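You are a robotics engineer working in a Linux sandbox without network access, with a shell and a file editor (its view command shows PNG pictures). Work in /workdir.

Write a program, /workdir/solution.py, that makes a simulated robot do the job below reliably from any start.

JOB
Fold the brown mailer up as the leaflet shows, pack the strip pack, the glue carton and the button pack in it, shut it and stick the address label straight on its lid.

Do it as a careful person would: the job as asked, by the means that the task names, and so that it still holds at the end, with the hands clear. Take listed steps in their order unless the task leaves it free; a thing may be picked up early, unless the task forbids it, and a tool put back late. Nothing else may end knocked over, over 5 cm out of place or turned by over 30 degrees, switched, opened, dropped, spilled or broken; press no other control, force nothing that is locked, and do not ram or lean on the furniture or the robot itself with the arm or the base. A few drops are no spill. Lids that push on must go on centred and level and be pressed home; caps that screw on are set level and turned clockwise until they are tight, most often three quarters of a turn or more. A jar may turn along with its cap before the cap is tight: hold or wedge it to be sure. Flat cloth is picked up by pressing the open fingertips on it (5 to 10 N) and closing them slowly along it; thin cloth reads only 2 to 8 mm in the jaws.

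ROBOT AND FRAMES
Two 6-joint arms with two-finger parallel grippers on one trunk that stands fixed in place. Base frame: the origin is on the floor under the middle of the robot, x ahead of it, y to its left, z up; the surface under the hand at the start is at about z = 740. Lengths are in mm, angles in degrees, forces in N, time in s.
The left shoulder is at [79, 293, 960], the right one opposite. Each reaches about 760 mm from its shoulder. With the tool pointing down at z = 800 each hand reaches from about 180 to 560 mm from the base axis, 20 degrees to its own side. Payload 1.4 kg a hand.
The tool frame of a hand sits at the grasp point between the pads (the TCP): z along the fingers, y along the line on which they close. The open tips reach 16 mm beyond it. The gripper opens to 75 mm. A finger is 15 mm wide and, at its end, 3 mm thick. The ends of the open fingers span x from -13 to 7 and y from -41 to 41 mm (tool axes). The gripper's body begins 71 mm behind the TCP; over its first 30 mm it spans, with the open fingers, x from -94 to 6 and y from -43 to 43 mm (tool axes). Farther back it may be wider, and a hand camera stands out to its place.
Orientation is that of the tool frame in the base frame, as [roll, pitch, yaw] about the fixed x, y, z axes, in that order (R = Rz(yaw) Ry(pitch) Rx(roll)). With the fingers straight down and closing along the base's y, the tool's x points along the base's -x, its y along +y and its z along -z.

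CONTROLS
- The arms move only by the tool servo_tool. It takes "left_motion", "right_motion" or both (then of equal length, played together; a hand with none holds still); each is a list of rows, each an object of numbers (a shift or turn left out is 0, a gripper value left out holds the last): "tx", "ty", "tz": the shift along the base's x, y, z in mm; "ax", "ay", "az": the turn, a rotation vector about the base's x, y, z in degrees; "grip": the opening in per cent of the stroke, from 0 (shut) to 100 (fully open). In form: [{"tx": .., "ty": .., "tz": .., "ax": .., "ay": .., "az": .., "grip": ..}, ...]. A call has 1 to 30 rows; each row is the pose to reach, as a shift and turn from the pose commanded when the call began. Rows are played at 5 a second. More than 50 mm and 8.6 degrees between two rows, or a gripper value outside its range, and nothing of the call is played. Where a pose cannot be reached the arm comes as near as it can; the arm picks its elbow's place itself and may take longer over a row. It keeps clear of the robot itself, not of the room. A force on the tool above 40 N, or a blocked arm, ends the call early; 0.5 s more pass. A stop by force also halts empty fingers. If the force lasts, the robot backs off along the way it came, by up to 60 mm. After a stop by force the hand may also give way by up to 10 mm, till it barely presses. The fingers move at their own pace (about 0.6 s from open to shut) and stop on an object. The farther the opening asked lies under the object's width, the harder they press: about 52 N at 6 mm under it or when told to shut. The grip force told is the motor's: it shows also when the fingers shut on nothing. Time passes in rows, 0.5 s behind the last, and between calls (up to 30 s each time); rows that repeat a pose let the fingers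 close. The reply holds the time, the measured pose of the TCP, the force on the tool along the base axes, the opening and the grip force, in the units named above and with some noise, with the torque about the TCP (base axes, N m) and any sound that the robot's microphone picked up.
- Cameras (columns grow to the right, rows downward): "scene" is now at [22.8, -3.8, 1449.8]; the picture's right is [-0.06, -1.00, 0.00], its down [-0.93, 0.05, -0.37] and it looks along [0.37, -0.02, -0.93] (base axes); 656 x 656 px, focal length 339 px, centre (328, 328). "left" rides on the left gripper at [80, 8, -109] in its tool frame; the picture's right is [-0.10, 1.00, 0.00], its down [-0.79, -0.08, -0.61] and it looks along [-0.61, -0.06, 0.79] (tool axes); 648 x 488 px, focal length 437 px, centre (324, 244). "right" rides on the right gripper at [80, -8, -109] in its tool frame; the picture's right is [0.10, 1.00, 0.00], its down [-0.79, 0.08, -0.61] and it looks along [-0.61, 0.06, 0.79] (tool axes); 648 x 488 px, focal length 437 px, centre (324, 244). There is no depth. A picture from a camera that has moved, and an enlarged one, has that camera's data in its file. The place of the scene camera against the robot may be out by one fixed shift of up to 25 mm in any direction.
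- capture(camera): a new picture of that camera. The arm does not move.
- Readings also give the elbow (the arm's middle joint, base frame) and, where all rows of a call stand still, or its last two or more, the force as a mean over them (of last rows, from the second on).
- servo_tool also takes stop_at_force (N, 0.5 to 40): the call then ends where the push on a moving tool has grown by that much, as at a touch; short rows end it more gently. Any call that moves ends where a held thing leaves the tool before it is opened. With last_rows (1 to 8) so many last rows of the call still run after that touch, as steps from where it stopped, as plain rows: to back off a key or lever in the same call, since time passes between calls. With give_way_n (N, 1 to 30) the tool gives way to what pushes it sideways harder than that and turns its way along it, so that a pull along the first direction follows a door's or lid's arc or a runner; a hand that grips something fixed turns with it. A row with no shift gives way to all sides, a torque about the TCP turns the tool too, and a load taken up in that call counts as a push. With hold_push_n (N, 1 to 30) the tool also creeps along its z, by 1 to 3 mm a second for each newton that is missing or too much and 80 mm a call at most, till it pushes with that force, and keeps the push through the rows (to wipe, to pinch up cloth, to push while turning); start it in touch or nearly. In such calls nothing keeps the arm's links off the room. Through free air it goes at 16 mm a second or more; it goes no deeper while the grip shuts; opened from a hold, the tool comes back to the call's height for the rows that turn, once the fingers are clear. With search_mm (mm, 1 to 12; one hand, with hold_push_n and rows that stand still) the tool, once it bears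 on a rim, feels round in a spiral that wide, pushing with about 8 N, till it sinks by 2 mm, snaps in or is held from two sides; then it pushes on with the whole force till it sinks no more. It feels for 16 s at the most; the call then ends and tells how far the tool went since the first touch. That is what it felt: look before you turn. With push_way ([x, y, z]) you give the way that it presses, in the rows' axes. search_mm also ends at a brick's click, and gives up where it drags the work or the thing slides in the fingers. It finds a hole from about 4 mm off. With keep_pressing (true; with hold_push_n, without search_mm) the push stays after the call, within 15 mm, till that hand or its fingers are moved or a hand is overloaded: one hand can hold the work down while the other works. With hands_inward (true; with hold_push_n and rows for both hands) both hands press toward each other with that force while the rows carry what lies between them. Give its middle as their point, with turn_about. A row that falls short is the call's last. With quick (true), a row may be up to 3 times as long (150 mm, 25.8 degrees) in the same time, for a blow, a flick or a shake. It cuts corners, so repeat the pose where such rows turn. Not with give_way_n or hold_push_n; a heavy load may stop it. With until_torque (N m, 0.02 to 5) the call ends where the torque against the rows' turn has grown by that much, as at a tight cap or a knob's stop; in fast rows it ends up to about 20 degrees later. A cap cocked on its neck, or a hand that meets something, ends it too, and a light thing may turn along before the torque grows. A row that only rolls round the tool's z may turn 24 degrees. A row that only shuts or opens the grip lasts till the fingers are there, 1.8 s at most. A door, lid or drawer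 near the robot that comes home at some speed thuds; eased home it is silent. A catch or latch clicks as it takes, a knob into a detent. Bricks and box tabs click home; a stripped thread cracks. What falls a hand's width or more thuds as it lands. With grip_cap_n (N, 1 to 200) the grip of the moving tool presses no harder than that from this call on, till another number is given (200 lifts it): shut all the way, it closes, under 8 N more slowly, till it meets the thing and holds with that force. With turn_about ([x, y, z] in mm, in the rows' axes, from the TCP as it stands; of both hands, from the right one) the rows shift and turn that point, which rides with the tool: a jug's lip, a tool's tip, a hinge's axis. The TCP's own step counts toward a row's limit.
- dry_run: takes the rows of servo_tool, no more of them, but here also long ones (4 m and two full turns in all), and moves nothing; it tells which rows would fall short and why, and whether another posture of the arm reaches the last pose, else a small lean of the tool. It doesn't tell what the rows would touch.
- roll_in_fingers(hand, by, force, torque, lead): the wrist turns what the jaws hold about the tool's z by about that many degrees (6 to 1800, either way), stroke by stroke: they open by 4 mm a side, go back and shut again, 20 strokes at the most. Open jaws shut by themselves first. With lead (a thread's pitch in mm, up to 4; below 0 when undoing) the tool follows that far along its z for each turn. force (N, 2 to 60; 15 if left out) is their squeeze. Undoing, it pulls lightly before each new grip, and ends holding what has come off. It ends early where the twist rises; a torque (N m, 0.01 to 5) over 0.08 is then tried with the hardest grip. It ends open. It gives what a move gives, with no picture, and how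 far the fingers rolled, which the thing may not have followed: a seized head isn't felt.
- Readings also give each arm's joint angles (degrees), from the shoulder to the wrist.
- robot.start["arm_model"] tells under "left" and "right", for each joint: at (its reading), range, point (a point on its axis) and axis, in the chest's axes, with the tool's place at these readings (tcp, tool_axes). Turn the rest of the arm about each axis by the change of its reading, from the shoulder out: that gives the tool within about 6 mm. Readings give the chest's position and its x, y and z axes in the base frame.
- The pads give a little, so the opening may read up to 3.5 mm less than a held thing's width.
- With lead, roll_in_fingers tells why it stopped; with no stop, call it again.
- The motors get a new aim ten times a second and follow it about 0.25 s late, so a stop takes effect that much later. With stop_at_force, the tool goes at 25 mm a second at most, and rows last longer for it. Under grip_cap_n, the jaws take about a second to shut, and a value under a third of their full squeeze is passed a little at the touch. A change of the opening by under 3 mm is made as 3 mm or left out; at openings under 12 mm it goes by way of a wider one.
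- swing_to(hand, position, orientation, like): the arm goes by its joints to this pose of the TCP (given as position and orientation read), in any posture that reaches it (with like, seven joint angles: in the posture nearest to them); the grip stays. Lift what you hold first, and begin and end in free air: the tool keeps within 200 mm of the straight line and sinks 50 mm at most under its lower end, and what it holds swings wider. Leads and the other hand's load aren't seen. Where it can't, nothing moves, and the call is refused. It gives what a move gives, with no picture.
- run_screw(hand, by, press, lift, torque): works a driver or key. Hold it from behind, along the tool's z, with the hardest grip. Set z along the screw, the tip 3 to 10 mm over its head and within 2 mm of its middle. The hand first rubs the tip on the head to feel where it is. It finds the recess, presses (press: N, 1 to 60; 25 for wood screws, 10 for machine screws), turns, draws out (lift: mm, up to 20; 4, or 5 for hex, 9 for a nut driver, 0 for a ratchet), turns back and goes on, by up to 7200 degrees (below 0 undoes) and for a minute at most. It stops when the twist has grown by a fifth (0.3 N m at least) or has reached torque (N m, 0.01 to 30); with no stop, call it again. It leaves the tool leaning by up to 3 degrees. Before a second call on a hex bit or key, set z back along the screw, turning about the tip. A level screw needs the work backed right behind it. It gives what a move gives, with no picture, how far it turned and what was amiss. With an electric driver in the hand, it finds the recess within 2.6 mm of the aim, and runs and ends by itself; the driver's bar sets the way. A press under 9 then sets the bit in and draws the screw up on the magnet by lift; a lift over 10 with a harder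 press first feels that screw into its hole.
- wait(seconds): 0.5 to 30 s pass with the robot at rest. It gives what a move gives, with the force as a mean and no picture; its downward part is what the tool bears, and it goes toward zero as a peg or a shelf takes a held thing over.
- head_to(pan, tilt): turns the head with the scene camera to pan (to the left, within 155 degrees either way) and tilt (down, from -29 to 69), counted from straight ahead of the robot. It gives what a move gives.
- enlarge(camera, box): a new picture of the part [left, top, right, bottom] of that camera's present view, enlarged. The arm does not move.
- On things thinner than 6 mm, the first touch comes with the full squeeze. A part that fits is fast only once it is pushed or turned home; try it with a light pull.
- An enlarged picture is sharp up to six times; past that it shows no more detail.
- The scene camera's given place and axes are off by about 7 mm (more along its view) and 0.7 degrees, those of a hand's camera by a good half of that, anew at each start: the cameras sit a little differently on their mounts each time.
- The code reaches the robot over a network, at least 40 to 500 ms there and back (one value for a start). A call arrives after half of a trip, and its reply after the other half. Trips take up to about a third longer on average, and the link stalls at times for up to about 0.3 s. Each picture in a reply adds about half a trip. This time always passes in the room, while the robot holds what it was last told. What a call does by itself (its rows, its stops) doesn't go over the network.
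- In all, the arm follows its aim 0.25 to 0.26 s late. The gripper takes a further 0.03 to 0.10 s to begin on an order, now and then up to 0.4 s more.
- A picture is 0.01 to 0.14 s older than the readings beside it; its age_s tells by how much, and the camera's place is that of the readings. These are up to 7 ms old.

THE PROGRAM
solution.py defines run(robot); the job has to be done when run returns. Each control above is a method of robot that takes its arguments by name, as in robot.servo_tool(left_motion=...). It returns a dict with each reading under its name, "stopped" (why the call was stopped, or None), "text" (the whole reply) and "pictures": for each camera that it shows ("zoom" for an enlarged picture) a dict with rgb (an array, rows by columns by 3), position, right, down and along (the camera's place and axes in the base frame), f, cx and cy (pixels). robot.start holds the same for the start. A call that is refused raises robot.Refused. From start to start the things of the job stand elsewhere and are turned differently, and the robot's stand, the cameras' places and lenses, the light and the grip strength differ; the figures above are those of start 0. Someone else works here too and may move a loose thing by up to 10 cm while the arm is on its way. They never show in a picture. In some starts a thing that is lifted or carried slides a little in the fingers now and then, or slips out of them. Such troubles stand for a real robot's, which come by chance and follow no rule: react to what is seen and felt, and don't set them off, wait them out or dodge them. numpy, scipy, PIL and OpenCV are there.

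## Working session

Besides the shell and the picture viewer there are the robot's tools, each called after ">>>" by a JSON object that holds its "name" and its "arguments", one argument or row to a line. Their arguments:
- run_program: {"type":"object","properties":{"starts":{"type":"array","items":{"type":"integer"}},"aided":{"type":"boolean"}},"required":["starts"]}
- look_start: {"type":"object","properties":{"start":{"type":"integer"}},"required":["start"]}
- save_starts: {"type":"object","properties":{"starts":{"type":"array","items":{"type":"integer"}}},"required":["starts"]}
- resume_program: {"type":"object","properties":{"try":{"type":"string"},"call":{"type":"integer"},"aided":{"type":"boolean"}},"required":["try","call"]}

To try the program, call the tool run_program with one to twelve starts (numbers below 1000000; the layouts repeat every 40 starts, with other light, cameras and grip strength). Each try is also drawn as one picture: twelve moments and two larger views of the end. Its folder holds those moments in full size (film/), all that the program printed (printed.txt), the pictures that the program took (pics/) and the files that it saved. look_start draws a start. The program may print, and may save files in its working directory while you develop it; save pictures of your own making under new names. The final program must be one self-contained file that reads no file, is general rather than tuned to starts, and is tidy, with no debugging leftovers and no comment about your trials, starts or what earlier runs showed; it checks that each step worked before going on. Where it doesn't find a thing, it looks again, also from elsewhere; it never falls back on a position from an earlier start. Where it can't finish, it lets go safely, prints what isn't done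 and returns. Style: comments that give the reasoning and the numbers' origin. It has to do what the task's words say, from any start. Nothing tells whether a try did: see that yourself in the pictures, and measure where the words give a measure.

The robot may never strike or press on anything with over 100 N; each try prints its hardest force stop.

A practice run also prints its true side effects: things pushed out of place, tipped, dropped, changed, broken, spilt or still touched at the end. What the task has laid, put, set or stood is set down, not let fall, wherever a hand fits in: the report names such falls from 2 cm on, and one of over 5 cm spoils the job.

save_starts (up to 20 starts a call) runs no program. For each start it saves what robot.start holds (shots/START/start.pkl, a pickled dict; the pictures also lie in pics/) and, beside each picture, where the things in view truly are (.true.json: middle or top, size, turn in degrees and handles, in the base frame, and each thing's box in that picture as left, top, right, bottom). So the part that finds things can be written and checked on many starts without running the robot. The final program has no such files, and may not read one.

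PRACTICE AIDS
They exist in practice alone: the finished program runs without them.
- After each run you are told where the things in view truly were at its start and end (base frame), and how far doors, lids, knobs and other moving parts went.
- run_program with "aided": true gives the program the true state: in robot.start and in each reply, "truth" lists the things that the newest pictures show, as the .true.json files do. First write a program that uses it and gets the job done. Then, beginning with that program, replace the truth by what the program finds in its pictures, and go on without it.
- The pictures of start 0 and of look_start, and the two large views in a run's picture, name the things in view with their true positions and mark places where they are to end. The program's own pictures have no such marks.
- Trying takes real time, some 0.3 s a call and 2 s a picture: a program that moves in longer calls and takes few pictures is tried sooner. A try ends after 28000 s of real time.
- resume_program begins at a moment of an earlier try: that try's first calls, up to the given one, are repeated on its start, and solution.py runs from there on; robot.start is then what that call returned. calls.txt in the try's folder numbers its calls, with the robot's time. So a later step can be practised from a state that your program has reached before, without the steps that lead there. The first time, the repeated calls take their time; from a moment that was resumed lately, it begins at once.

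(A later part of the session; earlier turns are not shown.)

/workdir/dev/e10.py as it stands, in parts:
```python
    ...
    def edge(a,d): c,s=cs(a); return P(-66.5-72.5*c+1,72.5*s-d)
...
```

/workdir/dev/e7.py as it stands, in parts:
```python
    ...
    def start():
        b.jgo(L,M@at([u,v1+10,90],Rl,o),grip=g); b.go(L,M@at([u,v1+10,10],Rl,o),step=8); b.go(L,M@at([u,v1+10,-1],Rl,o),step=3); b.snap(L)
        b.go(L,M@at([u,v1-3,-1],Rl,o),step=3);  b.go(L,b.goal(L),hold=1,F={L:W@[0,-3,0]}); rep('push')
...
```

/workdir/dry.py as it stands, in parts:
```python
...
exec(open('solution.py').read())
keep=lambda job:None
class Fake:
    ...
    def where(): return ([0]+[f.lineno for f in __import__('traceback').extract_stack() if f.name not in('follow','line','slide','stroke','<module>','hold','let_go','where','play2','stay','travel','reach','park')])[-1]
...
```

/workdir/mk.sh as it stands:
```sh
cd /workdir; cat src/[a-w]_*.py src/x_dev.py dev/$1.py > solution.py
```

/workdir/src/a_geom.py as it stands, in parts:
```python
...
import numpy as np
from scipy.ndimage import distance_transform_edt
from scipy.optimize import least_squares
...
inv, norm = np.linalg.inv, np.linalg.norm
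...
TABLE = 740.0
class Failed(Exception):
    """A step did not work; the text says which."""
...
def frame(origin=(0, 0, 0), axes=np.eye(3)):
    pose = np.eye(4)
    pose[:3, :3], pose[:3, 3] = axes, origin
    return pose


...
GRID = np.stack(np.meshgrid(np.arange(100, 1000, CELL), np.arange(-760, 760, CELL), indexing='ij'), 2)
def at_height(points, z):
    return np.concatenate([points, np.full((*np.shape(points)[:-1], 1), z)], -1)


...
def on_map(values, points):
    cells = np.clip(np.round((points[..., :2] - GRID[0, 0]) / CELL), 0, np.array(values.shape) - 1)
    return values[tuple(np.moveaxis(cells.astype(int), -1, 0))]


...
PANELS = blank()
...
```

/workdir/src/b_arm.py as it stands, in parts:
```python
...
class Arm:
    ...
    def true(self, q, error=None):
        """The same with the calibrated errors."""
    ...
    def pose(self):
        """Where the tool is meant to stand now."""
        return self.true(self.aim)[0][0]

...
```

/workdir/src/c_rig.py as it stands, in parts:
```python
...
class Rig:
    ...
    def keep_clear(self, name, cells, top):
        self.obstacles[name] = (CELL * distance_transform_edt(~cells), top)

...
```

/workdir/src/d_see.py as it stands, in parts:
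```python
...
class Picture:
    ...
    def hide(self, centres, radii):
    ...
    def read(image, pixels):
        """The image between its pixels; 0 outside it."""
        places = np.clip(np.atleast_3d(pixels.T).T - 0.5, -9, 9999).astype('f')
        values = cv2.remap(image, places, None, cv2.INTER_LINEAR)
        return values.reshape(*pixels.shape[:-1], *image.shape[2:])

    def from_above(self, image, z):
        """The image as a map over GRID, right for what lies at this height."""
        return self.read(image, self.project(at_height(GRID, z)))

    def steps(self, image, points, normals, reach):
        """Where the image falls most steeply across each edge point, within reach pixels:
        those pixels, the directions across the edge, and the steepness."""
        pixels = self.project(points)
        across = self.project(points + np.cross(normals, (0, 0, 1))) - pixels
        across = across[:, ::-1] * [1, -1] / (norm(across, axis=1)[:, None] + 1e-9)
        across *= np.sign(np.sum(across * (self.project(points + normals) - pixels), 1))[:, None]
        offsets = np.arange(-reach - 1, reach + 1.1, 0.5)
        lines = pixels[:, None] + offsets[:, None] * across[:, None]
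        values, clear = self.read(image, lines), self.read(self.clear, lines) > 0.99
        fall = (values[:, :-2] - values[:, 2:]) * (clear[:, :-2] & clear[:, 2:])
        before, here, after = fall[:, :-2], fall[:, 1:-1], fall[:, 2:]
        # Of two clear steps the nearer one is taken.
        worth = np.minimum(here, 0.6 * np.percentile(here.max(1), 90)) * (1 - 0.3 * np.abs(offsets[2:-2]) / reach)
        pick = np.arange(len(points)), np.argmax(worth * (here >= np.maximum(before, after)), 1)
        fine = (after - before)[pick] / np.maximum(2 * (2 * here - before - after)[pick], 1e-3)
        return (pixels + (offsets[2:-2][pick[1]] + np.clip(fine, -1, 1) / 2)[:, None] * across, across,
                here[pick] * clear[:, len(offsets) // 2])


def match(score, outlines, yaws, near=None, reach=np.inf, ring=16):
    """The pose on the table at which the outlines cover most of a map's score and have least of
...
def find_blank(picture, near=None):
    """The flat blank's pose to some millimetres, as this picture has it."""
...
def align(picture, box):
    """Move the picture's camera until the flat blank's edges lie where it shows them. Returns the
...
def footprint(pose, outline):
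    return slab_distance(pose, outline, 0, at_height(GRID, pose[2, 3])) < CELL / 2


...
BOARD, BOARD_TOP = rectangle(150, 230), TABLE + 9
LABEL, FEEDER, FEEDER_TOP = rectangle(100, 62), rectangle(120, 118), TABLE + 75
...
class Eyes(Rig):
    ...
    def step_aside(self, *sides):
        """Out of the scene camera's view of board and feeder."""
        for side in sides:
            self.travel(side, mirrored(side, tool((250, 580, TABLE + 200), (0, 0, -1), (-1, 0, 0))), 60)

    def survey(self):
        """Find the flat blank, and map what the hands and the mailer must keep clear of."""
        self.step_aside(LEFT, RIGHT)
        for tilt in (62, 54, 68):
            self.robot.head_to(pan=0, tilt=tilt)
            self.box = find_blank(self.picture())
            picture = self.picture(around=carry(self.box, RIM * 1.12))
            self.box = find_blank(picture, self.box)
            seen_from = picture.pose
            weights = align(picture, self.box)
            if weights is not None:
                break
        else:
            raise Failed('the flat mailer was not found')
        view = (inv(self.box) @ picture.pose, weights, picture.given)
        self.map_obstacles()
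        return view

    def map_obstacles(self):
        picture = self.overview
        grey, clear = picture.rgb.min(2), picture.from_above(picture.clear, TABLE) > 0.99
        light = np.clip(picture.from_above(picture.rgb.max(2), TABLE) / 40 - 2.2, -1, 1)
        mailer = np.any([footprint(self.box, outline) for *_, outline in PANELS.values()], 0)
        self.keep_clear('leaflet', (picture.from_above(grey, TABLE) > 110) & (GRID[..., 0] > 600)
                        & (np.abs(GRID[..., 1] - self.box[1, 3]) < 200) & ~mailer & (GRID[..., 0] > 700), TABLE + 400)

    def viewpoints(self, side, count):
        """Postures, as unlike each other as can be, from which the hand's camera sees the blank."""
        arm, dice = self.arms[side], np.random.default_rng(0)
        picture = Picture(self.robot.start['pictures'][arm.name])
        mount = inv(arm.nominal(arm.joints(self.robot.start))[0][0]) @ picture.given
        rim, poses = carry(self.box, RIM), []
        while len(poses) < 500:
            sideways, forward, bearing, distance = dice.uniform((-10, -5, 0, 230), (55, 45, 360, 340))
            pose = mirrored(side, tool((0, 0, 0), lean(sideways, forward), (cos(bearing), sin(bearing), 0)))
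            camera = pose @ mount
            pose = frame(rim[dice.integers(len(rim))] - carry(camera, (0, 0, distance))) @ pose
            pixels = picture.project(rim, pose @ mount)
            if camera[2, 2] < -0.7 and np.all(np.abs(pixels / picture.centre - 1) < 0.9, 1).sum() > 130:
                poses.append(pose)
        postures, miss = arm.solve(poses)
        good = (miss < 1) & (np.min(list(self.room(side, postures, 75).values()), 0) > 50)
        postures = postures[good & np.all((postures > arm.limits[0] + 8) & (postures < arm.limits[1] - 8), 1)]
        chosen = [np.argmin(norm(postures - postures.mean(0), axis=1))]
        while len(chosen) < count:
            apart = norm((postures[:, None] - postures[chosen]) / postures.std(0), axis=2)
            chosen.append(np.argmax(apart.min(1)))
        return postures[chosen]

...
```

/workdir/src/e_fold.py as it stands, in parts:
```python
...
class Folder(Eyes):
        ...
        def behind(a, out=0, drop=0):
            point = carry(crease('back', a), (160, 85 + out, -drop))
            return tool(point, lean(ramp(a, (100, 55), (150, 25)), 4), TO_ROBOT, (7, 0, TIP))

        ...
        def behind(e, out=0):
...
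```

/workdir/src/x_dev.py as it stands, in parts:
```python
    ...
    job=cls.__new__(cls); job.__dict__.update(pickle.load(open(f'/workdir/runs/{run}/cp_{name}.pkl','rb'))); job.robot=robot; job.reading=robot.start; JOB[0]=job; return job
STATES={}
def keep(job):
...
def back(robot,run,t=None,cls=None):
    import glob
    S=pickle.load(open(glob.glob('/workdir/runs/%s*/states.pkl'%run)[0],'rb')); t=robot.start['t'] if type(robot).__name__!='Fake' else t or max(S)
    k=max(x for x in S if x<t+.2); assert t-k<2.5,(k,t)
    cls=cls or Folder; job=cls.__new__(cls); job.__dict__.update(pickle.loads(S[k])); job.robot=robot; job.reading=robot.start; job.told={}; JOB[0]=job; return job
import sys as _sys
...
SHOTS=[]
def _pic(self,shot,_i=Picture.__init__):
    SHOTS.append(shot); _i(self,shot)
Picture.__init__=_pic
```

```bash
cd /workdir; python3 - <<'E'
p='/workdir/src/d_see.py'; s=open(p).read()
a=s.index('    def map_obstacles'); b=s.index('    def viewpoints')
s=s[:a]+'''    def map_obstacles(self):
        picture = self.overview
        clear = picture.from_above(picture.clear, TABLE) > 0.99
        colour = picture.from_above(picture.rgb, TABLE)
        mailer = np.any([footprint(self.box, outline) for *_, outline in PANELS.values()], 0)
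        # The card serves as the measure of brightness and colour cast.
        self.card = np.median(colour[mailer & clear], 0)
        beside = clear & (distance_transform_edt(~mailer) > 2)
        light = np.clip(6 * (colour / self.card).max(2) - 2.5, -1, 1) * beside
        # What stands upright is drawn out away from the camera, so the leaflet and the wall are
        # the pale patches that reach the map's far end, and their near rim is their foot.
        patches = label_patches(beside & (colour[..., 2] > 0.9 * self.card[2]))[0]
        tall = np.isin(patches, patches[-1]) & (patches > 0)
        self.keep_clear('leaflet', tall, TABLE + 400)
        free = self.obstacles['leaflet'][0] > 8
        self.board, fit = match(picture.from_above(np.clip(6 * (picture.rgb / self.card).max(2) - 2.5, -1, 1), BOARD_TOP) * (beside & free), [BOARD], range(0, 180, 4))
        self.fits=[fit]
        self.keep_clear('board', footprint(self.board, BOARD), BOARD_TOP + 17)
        white = cv2.morphologyEx((picture.rgb / self.card)[..., 2], cv2.MORPH_CLOSE, np.ones((5, 5)))
        white = picture.from_above(np.clip(3 * white - 3, -1, 1) * picture.clear, FEEDER_TOP)
        self.label, fit = match(white * (free & (self.obstacles['board'][0] > 50)), [LABEL], range(-90, 90, 4))
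        self.fits+=[fit]
        # The label hangs over the feeder's near edge.
        self.keep_clear('feeder', footprint(self.label @ frame((33, 0, 0)), FEEDER), FEEDER_TOP)

'''+s[b:]
open(p,'w').write(s)
p='/workdir/src/a_geom.py'; s=open(p).read()
s=s.replace('import distance_transform_edt','import distance_transform_edt, label as label_patches')
open(p,'w').write(s)
E
sh mk.sh f1
cat > t3.py <<'E'
exec(open('/workdir/dry.py').read())
import json,time
ims=[]; sel=[0,1,2,3,9,14,16,18,24,31,37,38,10,30,32,39]
for k in range(40):
    F=Fake(); F.start=s=pickle.load(open(f'shots/{k}/start.pkl','rb')); job=Folder(F)
    T=json.load(open(f'shots/{k}/pics/000_scene.true.json')); T=T['things'] if isinstance(T,dict) and 'things' in T else T; T={t['name']:t for t in T}
    p=job.picture(); job.box=find_blank(p); job.map_obstacles(); d=job.box[:2,3]-T['brown mailer']['centre'][:2]
    e=lambda P,n:(P[:2,3]-d-T[n]['centre'][:2]).round() if n in T else '-'
    print(k,e(job.board,'order picking board'),e(job.label,'address label'),np.round(job.fits,2)*10,job.card.round(),end=' | ' if k%2==0 else '\n')
    im=p.from_above(p.rgb*(.5+.5*p.clear[...,None]),740).astype('u1').copy()
    for m,_ in job.obstacles.values(): im[(m>0)&(m<5)]=(0,255,0)
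    ims.append(im[::-1,::-1,::-1])
cv2.imwrite('v/m.png',np.vstack([np.hstack([ims[k] for k in sel[i:i+4]]) for i in range(0,16,4)]))
E
python3 t3.py
```

```text
0 [  28. -827.] [307. 516.] [4.2 5.8] [208. 167. 133.] | 1 [-3. -6.] [1. 0.] [6.6 9.1] [203. 169. 138.]
2 [ 8. -5.] [-1. 11.] [6.7 8. ] [212. 169. 136.] | 3 - - [6.5 3.7] [177. 151. 133.]
4 - [ 183. -142.] [6.1 4.9] [158. 132. 110.] | 5 - [318. 518.] [6.7 4.2] [128. 111.  95.]
6 - [272. 568.] [6.2 6. ] [191. 152. 123.] | 7 - [289. 493.] [6.2 5.7] [170. 137. 114.]
8 - [273. 490.] [5.  5.9] [176. 152. 129.] | 9 - [-2.  5.] [6.8 7.4] [202. 163. 136.]
10 - [269. 502.] [5.3 5.9] [152. 129. 111.] | 11 [ 3. -3.] [-1.  9.] [6.7 8.6] [193. 157. 122.]
12 - [ 159. -173.] [6.4 4.9] [145. 112.  87.] | 13 [  426. -1080.] [323. 509.] [6.1 5.6] [189. 155. 125.]
14 - - [5.8 4.3] [190. 157. 133.] | 15 - [223. 670.] [5.8 4.4] [177. 146. 119.]
16 - - [6.8 5.3] [224. 198. 176.] | 17 - - [7.1 4.6] [151. 119.  95.]
18 - [255. 502.] [6.1 6. ] [190. 159. 128.] | 19 [-12.  -3.] [4. 6.] [6.6 7.8] [198. 169. 140.]
20 - [268. 486.] [6.6 5.8] [196. 165. 137.] | 21 - [270. 492.] [5.4 5.7] [192. 165. 141.]
22 - [252. 508.] [6.5 6. ] [180. 159. 133.] | 23 - [244. 448.] [5.9 5. ] [192. 170. 143.]
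24 - [249. 492.] [7.1 5.6] [167. 139. 113.] | 25 [-3. -6.] [-9.  4.] [6.5 9. ] [192. 156. 127.]
26 [ 7. -4.] [-7. -1.] [7.1 8.4] [148. 124. 102.] | 27 - [284. 511.] [6.3 5.3] [168. 141. 118.]
28 [  419. -1079.] [ 147. -191.] [5.8 5.1] [150. 124. 103.] | 29 [-2. -8.] [-1.  3.] [6.5 7.9] [179. 156. 134.]
30 - [289. 491.] [6.1 6.1] [152. 131. 114.] | 31 [  311. -1110.] [283. 518.] [5.9 5.6] [183. 156. 139.]
32 - [294. 527.] [7.  5.8] [166. 130.  99.] | 33 - [-13. 747.] [6.1 5.5] [165. 139. 119.]
34 - [ 138. -101.] [6.1 4.6] [166. 143. 121.] | 35 [ 3. -8.] [-2.  7.] [6.6 8.3] [186. 163. 133.]
36 - [303. 474.] [6.1 5.8] [184. 155. 125.] | 37 - [317. 467.] [6.  5.6] [178. 146. 123.]
38 - [303. 502.] [6.6 5.6] [163. 142. 114.] | 39 - [324. 449.] [6.5 6. ] [150. 128. 112.]
```

View /workdir/v/m.png

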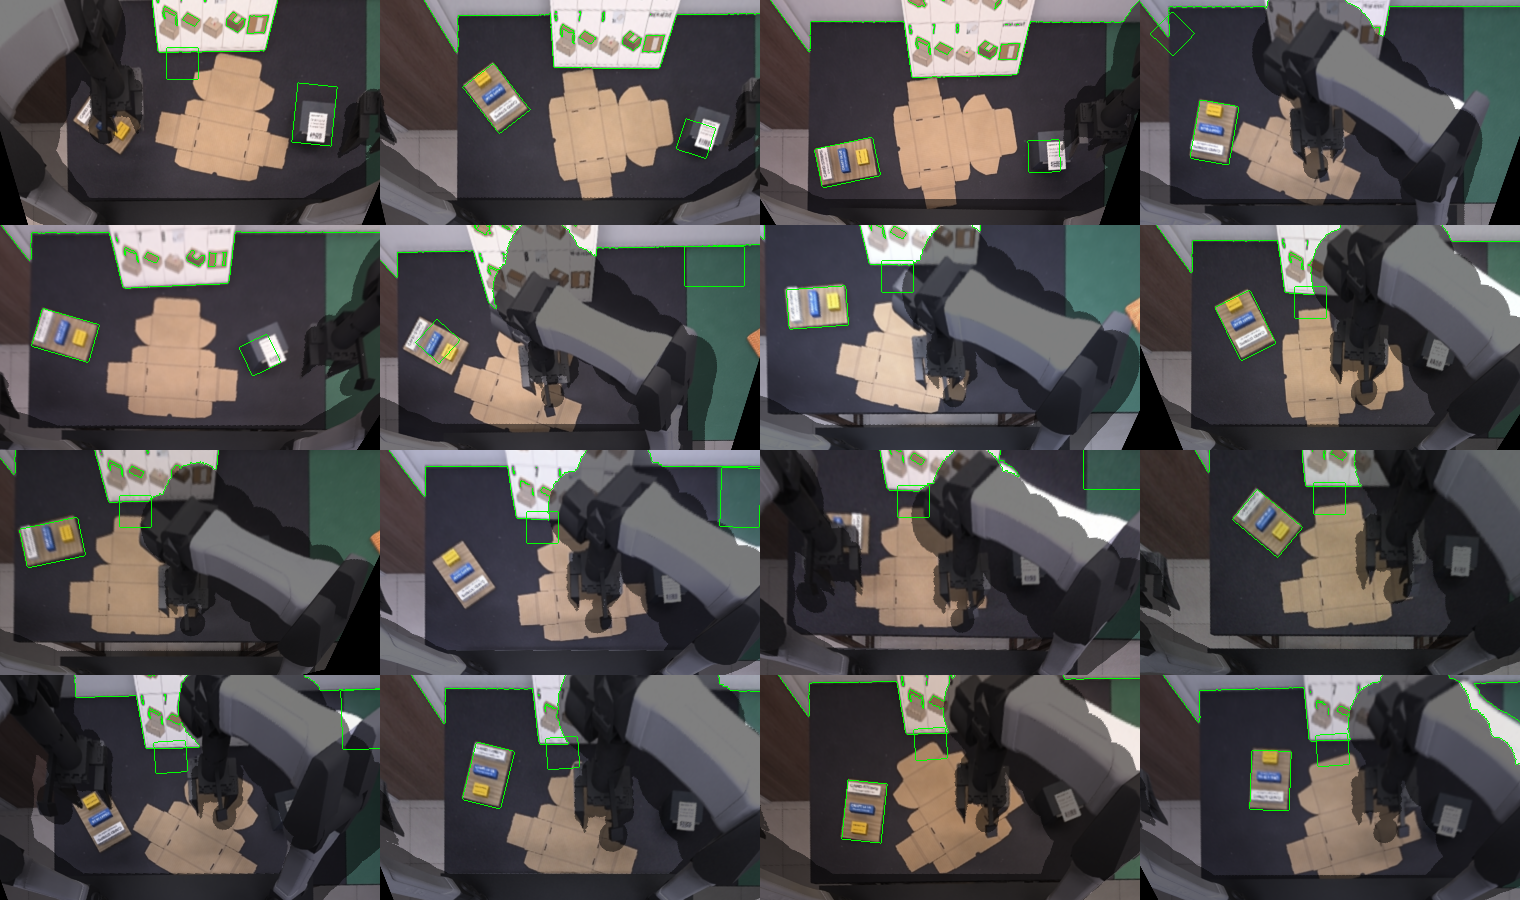

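```bash
cd /workdir; python3 - <<'E'
p='/workdir/src/d_see.py'; s=open(p).read()
a=s.index('    def map_obstacles'); b=s.index('    def viewpoints')
s=s[:a]+'''    def map_obstacles(self):
        picture = self.overview
        clear = picture.from_above(picture.clear, TABLE) > 0.99
        colour = picture.from_above(picture.rgb, TABLE)
        mailer = np.any([footprint(self.box, outline) for *_, outline in PANELS.values()], 0)
        # The card serves as the measure of brightness and colour cast.
        self.card = np.median(colour[mailer & clear], 0)
        beside = clear & (distance_transform_edt(~mailer) > 2)
        # What stands upright is drawn out away from the camera, so the leaflet and the wall are
        # the pale patches that reach the map's far end, and their near rim is their foot.
        patches = label_patches(beside & (colour[..., 2] > 0.9 * self.card[2]))[0]
        self.keep_clear('leaflet', binary_fill_holes(np.isin(patches, patches[-1]) & (patches > 0)), TABLE + 400)
        beside &= self.obstacles['leaflet'][0] > 8
        light = np.clip(6 * (picture.rgb / self.card).mean(2) - 2.7, -1, 1)
        self.board, board_fit = match(np.where(beside, picture.from_above(light, BOARD_TOP), -1),
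                                      [BOARD], range(0, 180, 4))
        self.keep_clear('board', footprint(self.board, BOARD), BOARD_TOP + 17)
        white = cv2.morphologyEx((picture.rgb / self.card)[..., 2], cv2.MORPH_CLOSE, np.ones((5, 5)))
        white = picture.from_above(np.clip(3 * white - 3, -1, 1), FEEDER_TOP)
        beside = on_map(beside & (self.obstacles['board'][0] > 20), picture.behind(at_height(GRID, FEEDER_TOP)))
        self.label, label_fit = match(np.where(beside, white, -1), [LABEL], range(-90, 90, 4))
        # The label hangs over the feeder's near edge.
        self.keep_clear('feeder', footprint(self.label @ frame((33, 0, 0)), FEEDER), FEEDER_TOP)
        return min(board_fit, label_fit)

'''+s[b:]
s=s.replace('''    def steps(self''','''    def behind(self, points):
        """The places on the table that these points hide."""
        rays = points - self.pose[:3, 3]
        return points + rays * (TABLE - points[..., 2:]) / rays[..., 2:]

    def steps(self''')
s=s.replace('''            seen_from = picture.pose
            weights = align(picture, self.box)
            if weights is not None:
                break
        else:
            raise Failed('the flat mailer was not found')
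        view = (inv(self.box) @ picture.pose, weights, picture.given)
        self.map_obstacles()
        return view
''','''            weights = align(picture, self.box)
            if weights is not None and self.map_obstacles() > 0.65:
                return inv(self.box) @ picture.pose, weights, picture.given
        raise Failed('the mailer, the board or the label was not found')
''')
open(p,'w').write(s)
p='/workdir/src/a_geom.py'; s=open(p).read()
s=s.replace('import distance_transform_edt,','import binary_fill_holes, distance_transform_edt,')
open(p,'w').write(s)
s=open('t3.py').read().replace("job.map_obstacles();","job.fits=job.map_obstacles();").replace(",job.card.round()","").replace("k%2==0","k%4<3"); open('t3.py','w').write(s)
E
sh mk.sh f1; python3 t3.py
```

```text
0 [  24. -835.] [511. 672.] 2.8 | 1 [-3. -6.] [1. 0.] 8.5 | 2 [ 8. -5.] [-1. 11.] 8.1 | 3 - - 3.1
4 - [ 183. -142.] 6.0 | 5 - [-98. 946.] 3.8999999 | 6 - [-36. 696.] 3.8999999 | 7 - [ 565. 1025.] 3.8
8 - [-79. 898.] 2.7 | 9 - [-2.  5.] 7.4 | 10 - [ 345. -174.] 5.0 | 11 [ 3. -3.] [-1.  9.] 8.6
12 - [ 159. -173.] 5.8999996 | 13 [-2.  0.] [527. 805.] 5.4 | 14 - - 2.7 | 15 - [223. 670.] 5.6
16 - - 3.6000001 | 17 - - 5.7999997 | 18 - [ 171. -310.] 6.2 | 19 [-12.  -3.] [4. 6.] 7.7999997
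20 - [ 224. -354.] 6.0 | 21 - [-34. 916.] 4.1 | 22 - [468. 864.] 4.7999997 | 23 - [ 268. -220.] 6.1000004
24 - [453. 644.] 4.3 | 25 [-3. -6.] [-9.  4.] 8.5 | 26 [ 7. -4.] [-7. -1.] 8.4 | 27 - [ 204. -241.] 4.3
28 [  419. -1079.] [ 147. -191.] 6.7000003 | 29 [-6. -8.] [-1.  3.] 7.9 | 30 - [-139.  923.] 4.2 | 31 [ -5. -10.] [-125.  938.] 4.1
32 - [ 170. -293.] 4.6 | 33 - [ 195. -293.] 5.6 | 34 - [ 150. -109.] 5.5 | 35 [ 3. -8.] [-2.  7.] 8.3
36 - [-5. 30.] 4.6 | 37 - [ 217. -121.] 5.0 | 38 - [495. 842.] 3.1 | 39 - [ 596. 1045.] 3.8999999
```

>>> {"name": "run_program", "arguments": {
  "starts": [36,14,1,30],
  "aided": true
}}

```text
start 36: the program crashed; ended at 12 s after 5 calls; force stops 0; side effects: none; picture: runs/066_start36/film.png
truly, at the start (base frame, mm): brown mailer middle [365.0, -1.0, 741.0], turned -83.0 degrees; strip pack middle [617.0, 342.0, 757.0], turned -90.0 degrees; brown mailer inside top [369.0, 0.0, 743.0], turned -83.0 degrees; glue carton middle [542.0, 343.0, 757.0], turned -90.0 degrees; button pack middle [467.0, 343.0, 757.0], turned -90.0 degrees; address label middle [374.0, -343.0, 815.0], turned -82.0 degrees; brown mailer right front ear middle [280.0, -147.0, 741.0], turned to -0.0 degrees (shut 90.0, open 0.0); brown mailer right outer wall middle [382.0, -145.0, 741.0], turned to 0.0 degrees (shut 90.0, open 0.0); brown mailer front wall middle [263.0, -13.0, 741.0], turned to 0.0 degrees (shut 90.0, open 0.0); brown mailer right wall top middle [387.0, -184.0, 741.0], turned to 0.0 degrees (shut 90.0, open 0.0); brown mailer right inner wall middle [391.0, -223.0, 741.0], turned to 0.0 degrees (shut 90.0, open 0.0); brown mailer right back ear middle [482.0, -123.0, 741.0], turned to 0.0 degrees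 (shut 90.0, open 0.0); brown mailer back wall middle [467.0, 11.0, 741.0], turned to -0.0 degrees (shut 90.0, open 0.0); brown mailer left front ear middle [248.0, 121.0, 741.0], turned to -0.0 degrees (shut 90.0, open 0.0); label feeder middle [406.0, -338.0, 777.0], turned -82.0 degrees; brown mailer left outer wall middle [348.0, 143.0, 741.0], turned to 0.0 degrees (shut 90.0, open 0.0)
truly, at the end (base frame, mm): brown mailer middle [365.0, -1.0, 741.0], turned -83.0 degrees; strip pack middle [617.0, 342.0, 757.0], turned -90.0 degrees; brown mailer inside top [369.0, 0.0, 743.0], turned -83.0 degrees; glue carton middle [542.0, 343.0, 757.0], turned -90.0 degrees; button pack middle [467.0, 343.0, 757.0], turned -90.0 degrees; address label middle [374.0, -343.0, 815.0], turned -82.0 degrees; label feeder middle [406.0, -338.0, 777.0], turned -82.0 degrees; brown mailer right inner wall middle [391.0, -223.0, 741.0], turned to 0.0 degrees (shut 90.0, open 0.0); brown mailer left inner wall middle [338.0, 222.0, 741.0], turned to 0.0 degrees (shut 90.0, open 0.0); order picking board middle [542.0, 343.0, 744.0], turned -90.0 degrees
truly, parts that move: brown mailer right front ear turns from 90 (shut) to 0 (open) degrees: -0 at the start, -0 to -0 on the way, -0 at the end; brown mailer right outer wall turns from 90 (shut) to 0 (open) degrees: 0 at the start, 0 to 0 on the way, 0 at the end; brown mailer front wall turns from 90 (shut) to 0 (open) degrees: 0 at the start, 0 to 0 on the way, 0 at the end; brown mailer right wall top turns from 90 (shut) to 0 (open) degrees: 0 at the start, 0 to 0 on the way, 0 at the end; brown mailer right inner wall turns from 90 (shut) to 0 (open) degrees: 0 at the start, 0 to 0 on the way, 0 at the end; brown mailer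 right back ear turns from 90 (shut) to 0 (open) degrees: 0 at the start, 0 to 0 on the way, 0 at the end; brown mailer back wall turns from 90 (shut) to 0 (open) degrees: -0 at the start, -0 to -0 on the way, -0 at the end; brown mailer left front ear turns from 90 (shut) to 0 (open) degrees: -0 at the start, -0 to -0 on the way, -0 at the end
[360. -16.] 6.000000000000003
FAILED AttributeError("Can't get local object 'trial.<locals>.g'") [1254, 748, 489, 1202, 1200]
Traceback (most recent call last):
  File "solution.py", line 1228, in run
    if JOB[0]: keep(JOB[0])
               ~~~~^^^^^^^^
  File "solution.py", line 1200, in keep
    if 't' in job.reading: STATES[job.reading['t']]=pickle.dumps({k:v for k,v in job.__dict__.items() if k not in('robot','reading')})
                                                    ~~~~~~~~~~~~^^^^^^^^^^^^^^^^^^^^^^^^^^^^^^^^^^^^^^^^^^^^^^^^^^^^^^^^^^^^^^^^^^^^^^
AttributeError: Can't get local object 'trial.<locals>.g'

start 14: the program crashed; ended at 11 s after 5 calls; force stops 0; side effects: none; picture: runs/066_start14/film.png
truly, at the start (base frame, mm): brown mailer middle [325.0, 203.0, 741.0], turned -109.0 degrees; strip pack middle [580.0, 605.0, 757.0], turned -29.0 degrees; brown mailer inside top [329.0, 202.0, 743.0], turned -109.0 degrees; glue carton middle [544.0, 539.0, 757.0], turned -29.0 degrees; button pack middle [508.0, 473.0, 757.0], turned -29.0 degrees; brown mailer right outer wall middle [277.0, 66.0, 741.0], turned to 0.0 degrees (shut 90.0, open 0.0); brown mailer right wall top middle [264.0, 29.0, 741.0], turned to 0.0 degrees (shut 90.0, open 0.0); brown mailer right inner wall middle [251.0, -9.0, 741.0], turned to 0.0 degrees (shut 90.0, open 0.0); brown mailer right front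 ear middle [185.0, 109.0, 741.0], turned to -0.0 degrees (shut 90.0, open 0.0); brown mailer right back ear middle [377.0, 42.0, 741.0], turned to 0.0 degrees (shut 90.0, open 0.0); brown mailer front wall middle [228.0, 237.0, 741.0], turned to 0.0 degrees (shut 90.0, open 0.0); brown mailer back wall middle [423.0, 169.0, 741.0], turned to -0.0 degrees (shut 90.0, open 0.0); brown mailer right lid wing middle [478.0, 17.0, 741.0], turned to 0.0 degrees (shut 90.0, open 0.0); brown mailer lid middle [518.0, 135.0, 741.0], turned to 0.0 degrees (shut 90.0, open 0.0); brown mailer left front ear middle [274.0, 364.0, 741.0], turned to -0.0 degrees (shut 90.0, open 0.0); brown mailer left outer wall middle [373.0, 340.0, 741.0], turned to 0.0 degrees (shut 90.0, open 0.0)
truly, at the end (base frame, mm): brown mailer middle [325.0, 203.0, 741.0], turned -109.0 degrees; strip pack middle [580.0, 605.0, 757.0], turned -29.0 degrees; brown mailer inside top [329.0, 202.0, 743.0], turned -109.0 degrees; glue carton middle [544.0, 539.0, 757.0], turned -29.0 degrees; button pack middle [508.0, 473.0, 757.0], turned -29.0 degrees; address label middle [408.0, -237.0, 815.0], turned -98.0 degrees; brown mailer left front ear middle [274.0, 364.0, 741.0], turned to -0.0 degrees (shut 90.0, open 0.0); brown mailer left inner wall middle [400.0, 414.0, 741.0], turned to 0.0 degrees (shut 90.0, open 0.0); brown mailer left wall top middle [387.0, 377.0, 741.0], turned to 0.0 degrees (shut 90.0, open 0.0); brown mailer left outer wall middle [373.0, 340.0, 741.0], turned to 0.0 degrees (shut 90.0, open 0.0); order picking board middle [544.0, 539.0, 744.0], turned -29.0 degrees; brown mailer front wall middle [228.0, 237.0, 741.0], turned to 0.0 degrees (shut 90.0, open 0.0); brown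 mailer left back ear middle [466.0, 297.0, 741.0], turned to 0.0 degrees (shut 90.0, open 0.0); label feeder middle [441.0, -242.0, 777.0], turned -98.0 degrees
truly, parts that move: brown mailer right outer wall turns from 90 (shut) to 0 (open) degrees: 0 at the start, 0 to 0 on the way, 0 at the end; brown mailer right wall top turns from 90 (shut) to 0 (open) degrees: 0 at the start, 0 to 0 on the way, 0 at the end; brown mailer right inner wall turns from 90 (shut) to 0 (open) degrees: 0 at the start, 0 to 0 on the way, 0 at the end; brown mailer right front ear turns from 90 (shut) to 0 (open) degrees: -0 at the start, -0 to -0 on the way, -0 at the end; brown mailer right back ear turns from 90 (shut) to 0 (open) degrees: 0 at the start, 0 to 0 on the way, 0 at the end; brown mailer front wall turns from 90 (shut) to 0 (open) degrees: 0 at the start, 0 to 0 on the way, 0 at the end; brown mailer back wall turns from 90 (shut) to 0 (open) degrees: -0 at the start, -0 to -0 on the way, -0 at the end; brown mailer right lid wing turns from 90 (shut) to 0 (open) degrees: 0 at the start, 0 to 0 on the way, 0 at the end
[296. 200.] -18.00000000000002
FAILED AttributeError("Can't get local object 'trial.<locals>.g'") [1254, 748, 489, 1202, 1200]
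Traceback (most recent call last):
  File "solution.py", line 1228, in run
    if JOB[0]: keep(JOB[0])
               ~~~~^^^^^^^^
  File "solution.py", line 1200, in keep
    if 't' in job.reading: STATES[job.reading['t']]=pickle.dumps({k:v for k,v in job.__dict__.items() if k not in('robot','reading')})
                                                    ~~~~~~~~~~~~^^^^^^^^^^^^^^^^^^^^^^^^^^^^^^^^^^^^^^^^^^^^^^^^^^^^^^^^^^^^^^^^^^^^^^
AttributeError: Can't get local object 'trial.<locals>.g'

start 1: the program crashed; ended at 9 s after 5 calls; force stops 0; side effects: none; picture: runs/066_start1/film.png
truly, at the start (base frame, mm): brown mailer middle [455.0, -73.0, 741.0], turned -171.0 degrees; strip pack middle [546.0, 252.0, 757.0], turned 127.0 degrees; brown mailer inside top [455.0, -77.0, 743.0], turned -171.0 degrees; glue carton middle [606.0, 297.0, 757.0], turned 127.0 degrees; button pack middle [666.0, 342.0, 757.0], turned 127.0 degrees; address label middle [410.0, -497.0, 815.0], turned -107.0 degrees; label feeder middle [441.0, -507.0, 777.0], turned -107.0 degrees; brown mailer right lid wing middle [364.0, -296.0, 741.0], turned to 0.0 degrees (shut 90.0, open 0.0); brown mailer tuck flap middle [502.0, -372.0, 741.0], turned to 0.0 degrees (shut 90.0, open 0.0); brown mailer right back ear middle [337.0, -195.0, 741.0], turned to 0.0 degrees (shut 90.0, open 0.0); brown mailer lid middle [487.0, -275.0, 741.0], turned to 0.0 degrees (shut 90.0, open 0.0); brown mailer back wall middle [471.0, -175.0, 741.0], turned to -0.0 degrees (shut 90.0, open 0.0); order picking board middle [606.0, 297.0, 744.0], turned 127.0 degrees; brown mailer right inner wall middle [233.0, -109.0, 741.0], turned to 0.0 degrees (shut 90.0, open 0.0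); brown mailer right wall top middle [272.0, -102.0, 741.0], turned to 0.0 degrees (shut 90.0, open 0.0); brown mailer right outer wall middle [312.0, -96.0, 741.0], turned to 0.0 degrees (shut 90.0, open 0.0)
truly, at the end (base frame, mm): brown mailer middle [455.0, -73.0, 741.0], turned -171.0 degrees; strip pack middle [546.0, 252.0, 757.0], turned 127.0 degrees; brown mailer inside top [455.0, -77.0, 743.0], turned -171.0 degrees; glue carton middle [606.0, 297.0, 757.0], turned 127.0 degrees; button pack middle [666.0, 342.0, 757.0], turned 127.0 degrees; address label middle [410.0, -497.0, 815.0], turned -107.0 degrees; label feeder middle [441.0, -507.0, 777.0], turned -107.0 degrees; brown mailer right lid wing middle [364.0, -296.0, 741.0], turned to 0.0 degrees (shut 90.0, open 0.0); brown mailer tuck flap middle [502.0, -372.0, 741.0], turned to 0.0 degrees (shut 90.0, open 0.0); brown mailer lid middle [487.0, -275.0, 741.0], turned to 0.0 degrees (shut 90.0, open 0.0); brown mailer right back ear middle [337.0, -195.0, 741.0], turned to 0.0 degrees (shut 90.0, open 0.0)
truly, parts that move: brown mailer right lid wing turns from 90 (shut) to 0 (open) degrees: 0 at the start, 0 to 0 on the way, 0 at the end; brown mailer tuck flap turns from 90 (shut) to 0 (open) degrees: 0 at the start, 0 to 0 on the way, 0 at the end; brown mailer right back ear turns from 90 (shut) to 0 (open) degrees: 0 at the start, 0 to 0 on the way, 0 at the end; brown mailer lid turns from 90 (shut) to 0 (open) degrees: 0 at the start, 0 to 0 on the way, 0 at the end; brown mailer back wall turns from 90 (shut) to 0 (open) degrees: -0 at the start, -0 to -0 on the way, -0 at the end; brown mailer right inner wall turns from 90 (shut) to 0 (open) degrees: 0 at the start, 0 to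 0 on the way, 0 at the end; brown mailer right wall top turns from 90 (shut) to 0 (open) degrees: 0 at the start, 0 to 0 on the way, 0 at the end; brown mailer right outer wall turns from 90 (shut) to 0 (open) degrees: 0 at the start, 0 to 0 on the way, 0 at the end
[456. -72.] -80.0
FAILED AttributeError("Can't get local object 'trial.<locals>.g'") [1254, 748, 489, 1202, 1200]
Traceback (most recent call last):
  File "solution.py", line 1228, in run
    if JOB[0]: keep(JOB[0])
               ~~~~^^^^^^^^
  File "solution.py", line 1200, in keep
    if 't' in job.reading: STATES[job.reading['t']]=pickle.dumps({k:v for k,v in job.__dict__.items() if k not in('robot','reading')})
                                                    ~~~~~~~~~~~~^^^^^^^^^^^^^^^^^^^^^^^^^^^^^^^^^^^^^^^^^^^^^^^^^^^^^^^^^^^^^^^^^^^^^^
AttributeError: Can't get local object 'trial.<locals>.g'

start 30: the program crashed; ended at 11 s after 5 calls; force stops 0; side effects: none; picture: runs/066_start30/film.png
truly, at the start (base frame, mm): brown mailer middle [302.0, -17.0, 741.0], turned -106.0 degrees; strip pack middle [661.0, 310.0, 757.0], turned -103.0 degrees; brown mailer inside top [306.0, -18.0, 743.0], turned -106.0 degrees; glue carton middle [589.0, 327.0, 757.0], turned -103.0 degrees; button pack middle [516.0, 345.0, 757.0], turned -103.0 degrees; address label middle [385.0, -436.0, 815.0], turned -95.0 degrees; brown mailer right outer wall middle [261.0, -156.0, 741.0], turned to 0.0 degrees (shut 90.0, open 0.0); brown mailer right front ear middle [166.0, -118.0, 741.0], turned to -0.0 degrees (shut 90.0, open 0.0); brown mailer front wall middle [204.0, 12.0, 741.0], turned to 0.0 degrees (shut 90.0, open 0.0); brown mailer right wall top middle [250.0,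 -194.0, 741.0], turned to 0.0 degrees (shut 90.0, open 0.0); brown mailer right back ear middle [361.0, -175.0, 741.0], turned to 0.0 degrees (shut 90.0, open 0.0); brown mailer right inner wall middle [239.0, -232.0, 741.0], turned to 0.0 degrees (shut 90.0, open 0.0); brown mailer back wall middle [401.0, -46.0, 741.0], turned to -0.0 degrees (shut 90.0, open 0.0); brown mailer left outer wall middle [343.0, 122.0, 741.0], turned to 0.0 degrees (shut 90.0, open 0.0); brown mailer left front ear middle [243.0, 142.0, 741.0], turned to -0.0 degrees (shut 90.0, open 0.0); brown mailer right lid wing middle [464.0, -194.0, 741.0], turned to 0.0 degrees (shut 90.0, open 0.0)
truly, at the end (base frame, mm): brown mailer middle [302.0, -17.0, 741.0], turned -106.0 degrees; strip pack middle [661.0, 310.0, 757.0], turned -103.0 degrees; brown mailer inside top [306.0, -18.0, 743.0], turned -106.0 degrees; glue carton middle [589.0, 327.0, 757.0], turned -103.0 degrees; button pack middle [516.0, 345.0, 757.0], turned -103.0 degrees; address label middle [385.0, -436.0, 815.0], turned -95.0 degrees; label feeder middle [418.0, -439.0, 777.0], turned -95.0 degrees; brown mailer right inner wall middle [239.0, -232.0, 741.0], turned to 0.0 degrees (shut 90.0, open 0.0); brown mailer left inner wall middle [366.0, 198.0, 741.0], turned to 0.0 degrees (shut 90.0, open 0.0); brown mailer right wall top middle [250.0, -194.0, 741.0], turned to 0.0 degrees (shut 90.0, open 0.0)
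truly, parts that move: brown mailer right outer wall turns from 90 (shut) to 0 (open) degrees: 0 at the start, 0 to 0 on the way, 0 at the end; brown mailer right front ear turns from 90 (shut) to 0 (open) degrees: -0 at the start, -0 to -0 on the way, -0 at the end; brown mailer front wall turns from 90 (shut) to 0 (open) degrees: 0 at the start, 0 to 0 on the way, 0 at the end; brown mailer right wall top turns from 90 (shut) to 0 (open) degrees: 0 at the start, 0 to 0 on the way, 0 at the end; brown mailer right back ear turns from 90 (shut) to 0 (open) degrees: 0 at the start, 0 to 0 on the way, 0 at the end; brown mailer right inner wall turns from 90 (shut) to 0 (open) degrees: 0 at the start, 0 to 0 on the way, 0 at the end; brown mailer back wall turns from 90 (shut) to 0 (open) degrees: -0 at the start, -0 to -0 on the way, -0 at the end; brown mailer left outer wall turns from 90 (shut) to 0 (open) degrees: 0 at the start, 0 to 0 on the way, 0 at the end
[312. -12.] -16.000000000000014
FAILED AttributeError("Can't get local object 'trial.<locals>.g'") [1254, 748, 489, 1202, 1200]
Traceback (most recent call last):
  File "solution.py", line 1228, in run
    if JOB[0]: keep(JOB[0])
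               ~~~~^^^^^^^^
  File "solution.py", line 1200, in keep
    if 't' in job.reading: STATES[job.reading['t']]=pickle.dumps({k:v for k,v in job.__dict__.items() if k not in('robot','reading')})
                                                    ~~~~~~~~~~~~^^^^^^^^^^^^^^^^^^^^^^^^^^^^^^^^^^^^^^^^^^^^^^^^^^^^^^^^^^^^^^^^^^^^^^
AttributeError: Can't get local object 'trial.<locals>.g'
```

```bash
cd /workdir; python3 - <<'E'
p='/workdir/src/x_dev.py'; s=open(p).read()
s=s.replace("""    if 't' in job.reading: STATES[job.reading['t']]=pickle.dumps({k:v for k,v in job.__dict__.items() if k not in('robot','reading')})""",
"""    if 't' in job.reading:
        st={k:v for k,v in job.__dict__.items() if k not in('robot','reading','overview','obstacles') and not callable(v)}
        big=(job.__dict__.get('overview'),dict(job.obstacles)); key=(id(big[0]),*[id(v) for v in big[1].values()]); BIG.setdefault(key,big)
        STATES[job.reading['t']]=(pickle.dumps(st),BIG[key])""")
s=s.replace("STATES={}","STATES={}; BIG={}")
s=s.replace("job.__dict__.update(pickle.loads(S[k])); job.robot","job.__dict__.update(pickle.loads(S[k][0])); job.overview,job.obstacles=S[k][1][0],dict(S[k][1][1]); job.robot")
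s=s.replace("""    SHOTS.append(shot); _i(self,shot)""","""    self.index=len(SHOTS); SHOTS.append(shot); _i(self,shot)""")
open(p,'w').write(s)
E
sh mk.sh f1; python3 - <<'E'
exec(open('/workdir/dry.py').read().replace('keep=lambda job:None',''))
job=Folder(Fake()); job.picture(); job.g=lambda:1; job.step_aside(1); print(len(STATES),len(pickle.dumps(STATES)))
E
```

```text
1 8610677
```

>>> {"name": "run_program", "arguments": {
  "starts": [36],
  "aided": true
}}

```text
start 36: the program ran to its end; ended at 144 s after 52 calls; force stops 0; side effects: none; picture: runs/067_start36/film.png
truly, at the start (base frame, mm): brown mailer middle [365.0, -1.0, 741.0], turned -83.0 degrees; strip pack middle [617.0, 342.0, 757.0], turned -90.0 degrees; brown mailer inside top [369.0, 0.0, 743.0], turned -83.0 degrees; glue carton middle [542.0, 343.0, 757.0], turned -90.0 degrees; button pack middle [467.0, 343.0, 757.0], turned -90.0 degrees; address label middle [374.0, -343.0, 815.0], turned -82.0 degrees; brown mailer right front ear middle [280.0, -147.0, 741.0], turned to -0.0 degrees (shut 90.0, open 0.0); brown mailer right outer wall middle [382.0, -145.0, 741.0], turned to 0.0 degrees (shut 90.0, open 0.0); brown mailer front wall middle [263.0, -13.0, 741.0], turned to 0.0 degrees (shut 90.0, open 0.0); brown mailer right wall top middle [387.0, -184.0, 741.0], turned to 0.0 degrees (shut 90.0, open 0.0); brown mailer right inner wall middle [391.0, -223.0, 741.0], turned to 0.0 degrees (shut 90.0, open 0.0); brown mailer right back ear middle [482.0, -123.0, 741.0], turned to 0.0 degrees (shut 90.0, open 0.0); brown mailer back wall middle [467.0, 11.0, 741.0], turned to -0.0 degrees (shut 90.0, open 0.0); brown mailer left front ear middle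 [248.0, 121.0, 741.0], turned to -0.0 degrees (shut 90.0, open 0.0); label feeder middle [406.0, -338.0, 777.0], turned -82.0 degrees; brown mailer left outer wall middle [348.0, 143.0, 741.0], turned to 0.0 degrees (shut 90.0, open 0.0)
truly, at the end (base frame, mm): brown mailer middle [365.0, -1.0, 741.0], turned -83.0 degrees; strip pack middle [617.0, 342.0, 757.0], turned -90.0 degrees; brown mailer inside top [369.0, 0.0, 743.0], turned -83.0 degrees; glue carton middle [542.0, 343.0, 757.0], turned -90.0 degrees; button pack middle [467.0, 343.0, 757.0], turned -90.0 degrees; address label middle [374.0, -343.0, 815.0], turned -82.0 degrees; label feeder middle [406.0, -338.0, 777.0], turned -82.0 degrees; brown mailer right inner wall middle [391.0, -223.0, 741.0], turned to 0.0 degrees (shut 90.0, open 0.0); brown mailer left inner wall middle [338.0, 222.0, 741.0], turned to 0.0 degrees (shut 90.0, open 0.0); order picking board middle [542.0, 343.0, 744.0], turned -90.0 degrees
truly, parts that move: brown mailer right front ear turns from 90 (shut) to 0 (open) degrees: -0 at the start, -0 to -0 on the way, -0 at the end; brown mailer right outer wall turns from 90 (shut) to 0 (open) degrees: 0 at the start, 0 to 0 on the way, 0 at the end; brown mailer front wall turns from 90 (shut) to 0 (open) degrees: 0 at the start, 0 to 0 on the way, 0 at the end; brown mailer right wall top turns from 90 (shut) to 0 (open) degrees: 0 at the start, 0 to 0 on the way, 0 at the end; brown mailer right inner wall turns from 90 (shut) to 0 (open) degrees: 0 at the start, 0 to 0 on the way, 0 at the end; brown mailer right back ear turns from 90 (shut) to 0 (open) degrees: 0 at the start, 0 to 0 on the way, 0 at the end; brown mailer back wall turns from 90 (shut) to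 0 (open) degrees: -0 at the start, -0 to -0 on the way, -0 at the end; brown mailer left front ear turns from 90 (shut) to 0 (open) degrees: -0 at the start, -0 to -0 on the way, -0 at the end
[364. -16.] 6.000000000000003
[10, 8]
rms 13.762842079784537 [361.7  -5.1] 6.201322891324897 130.8
```

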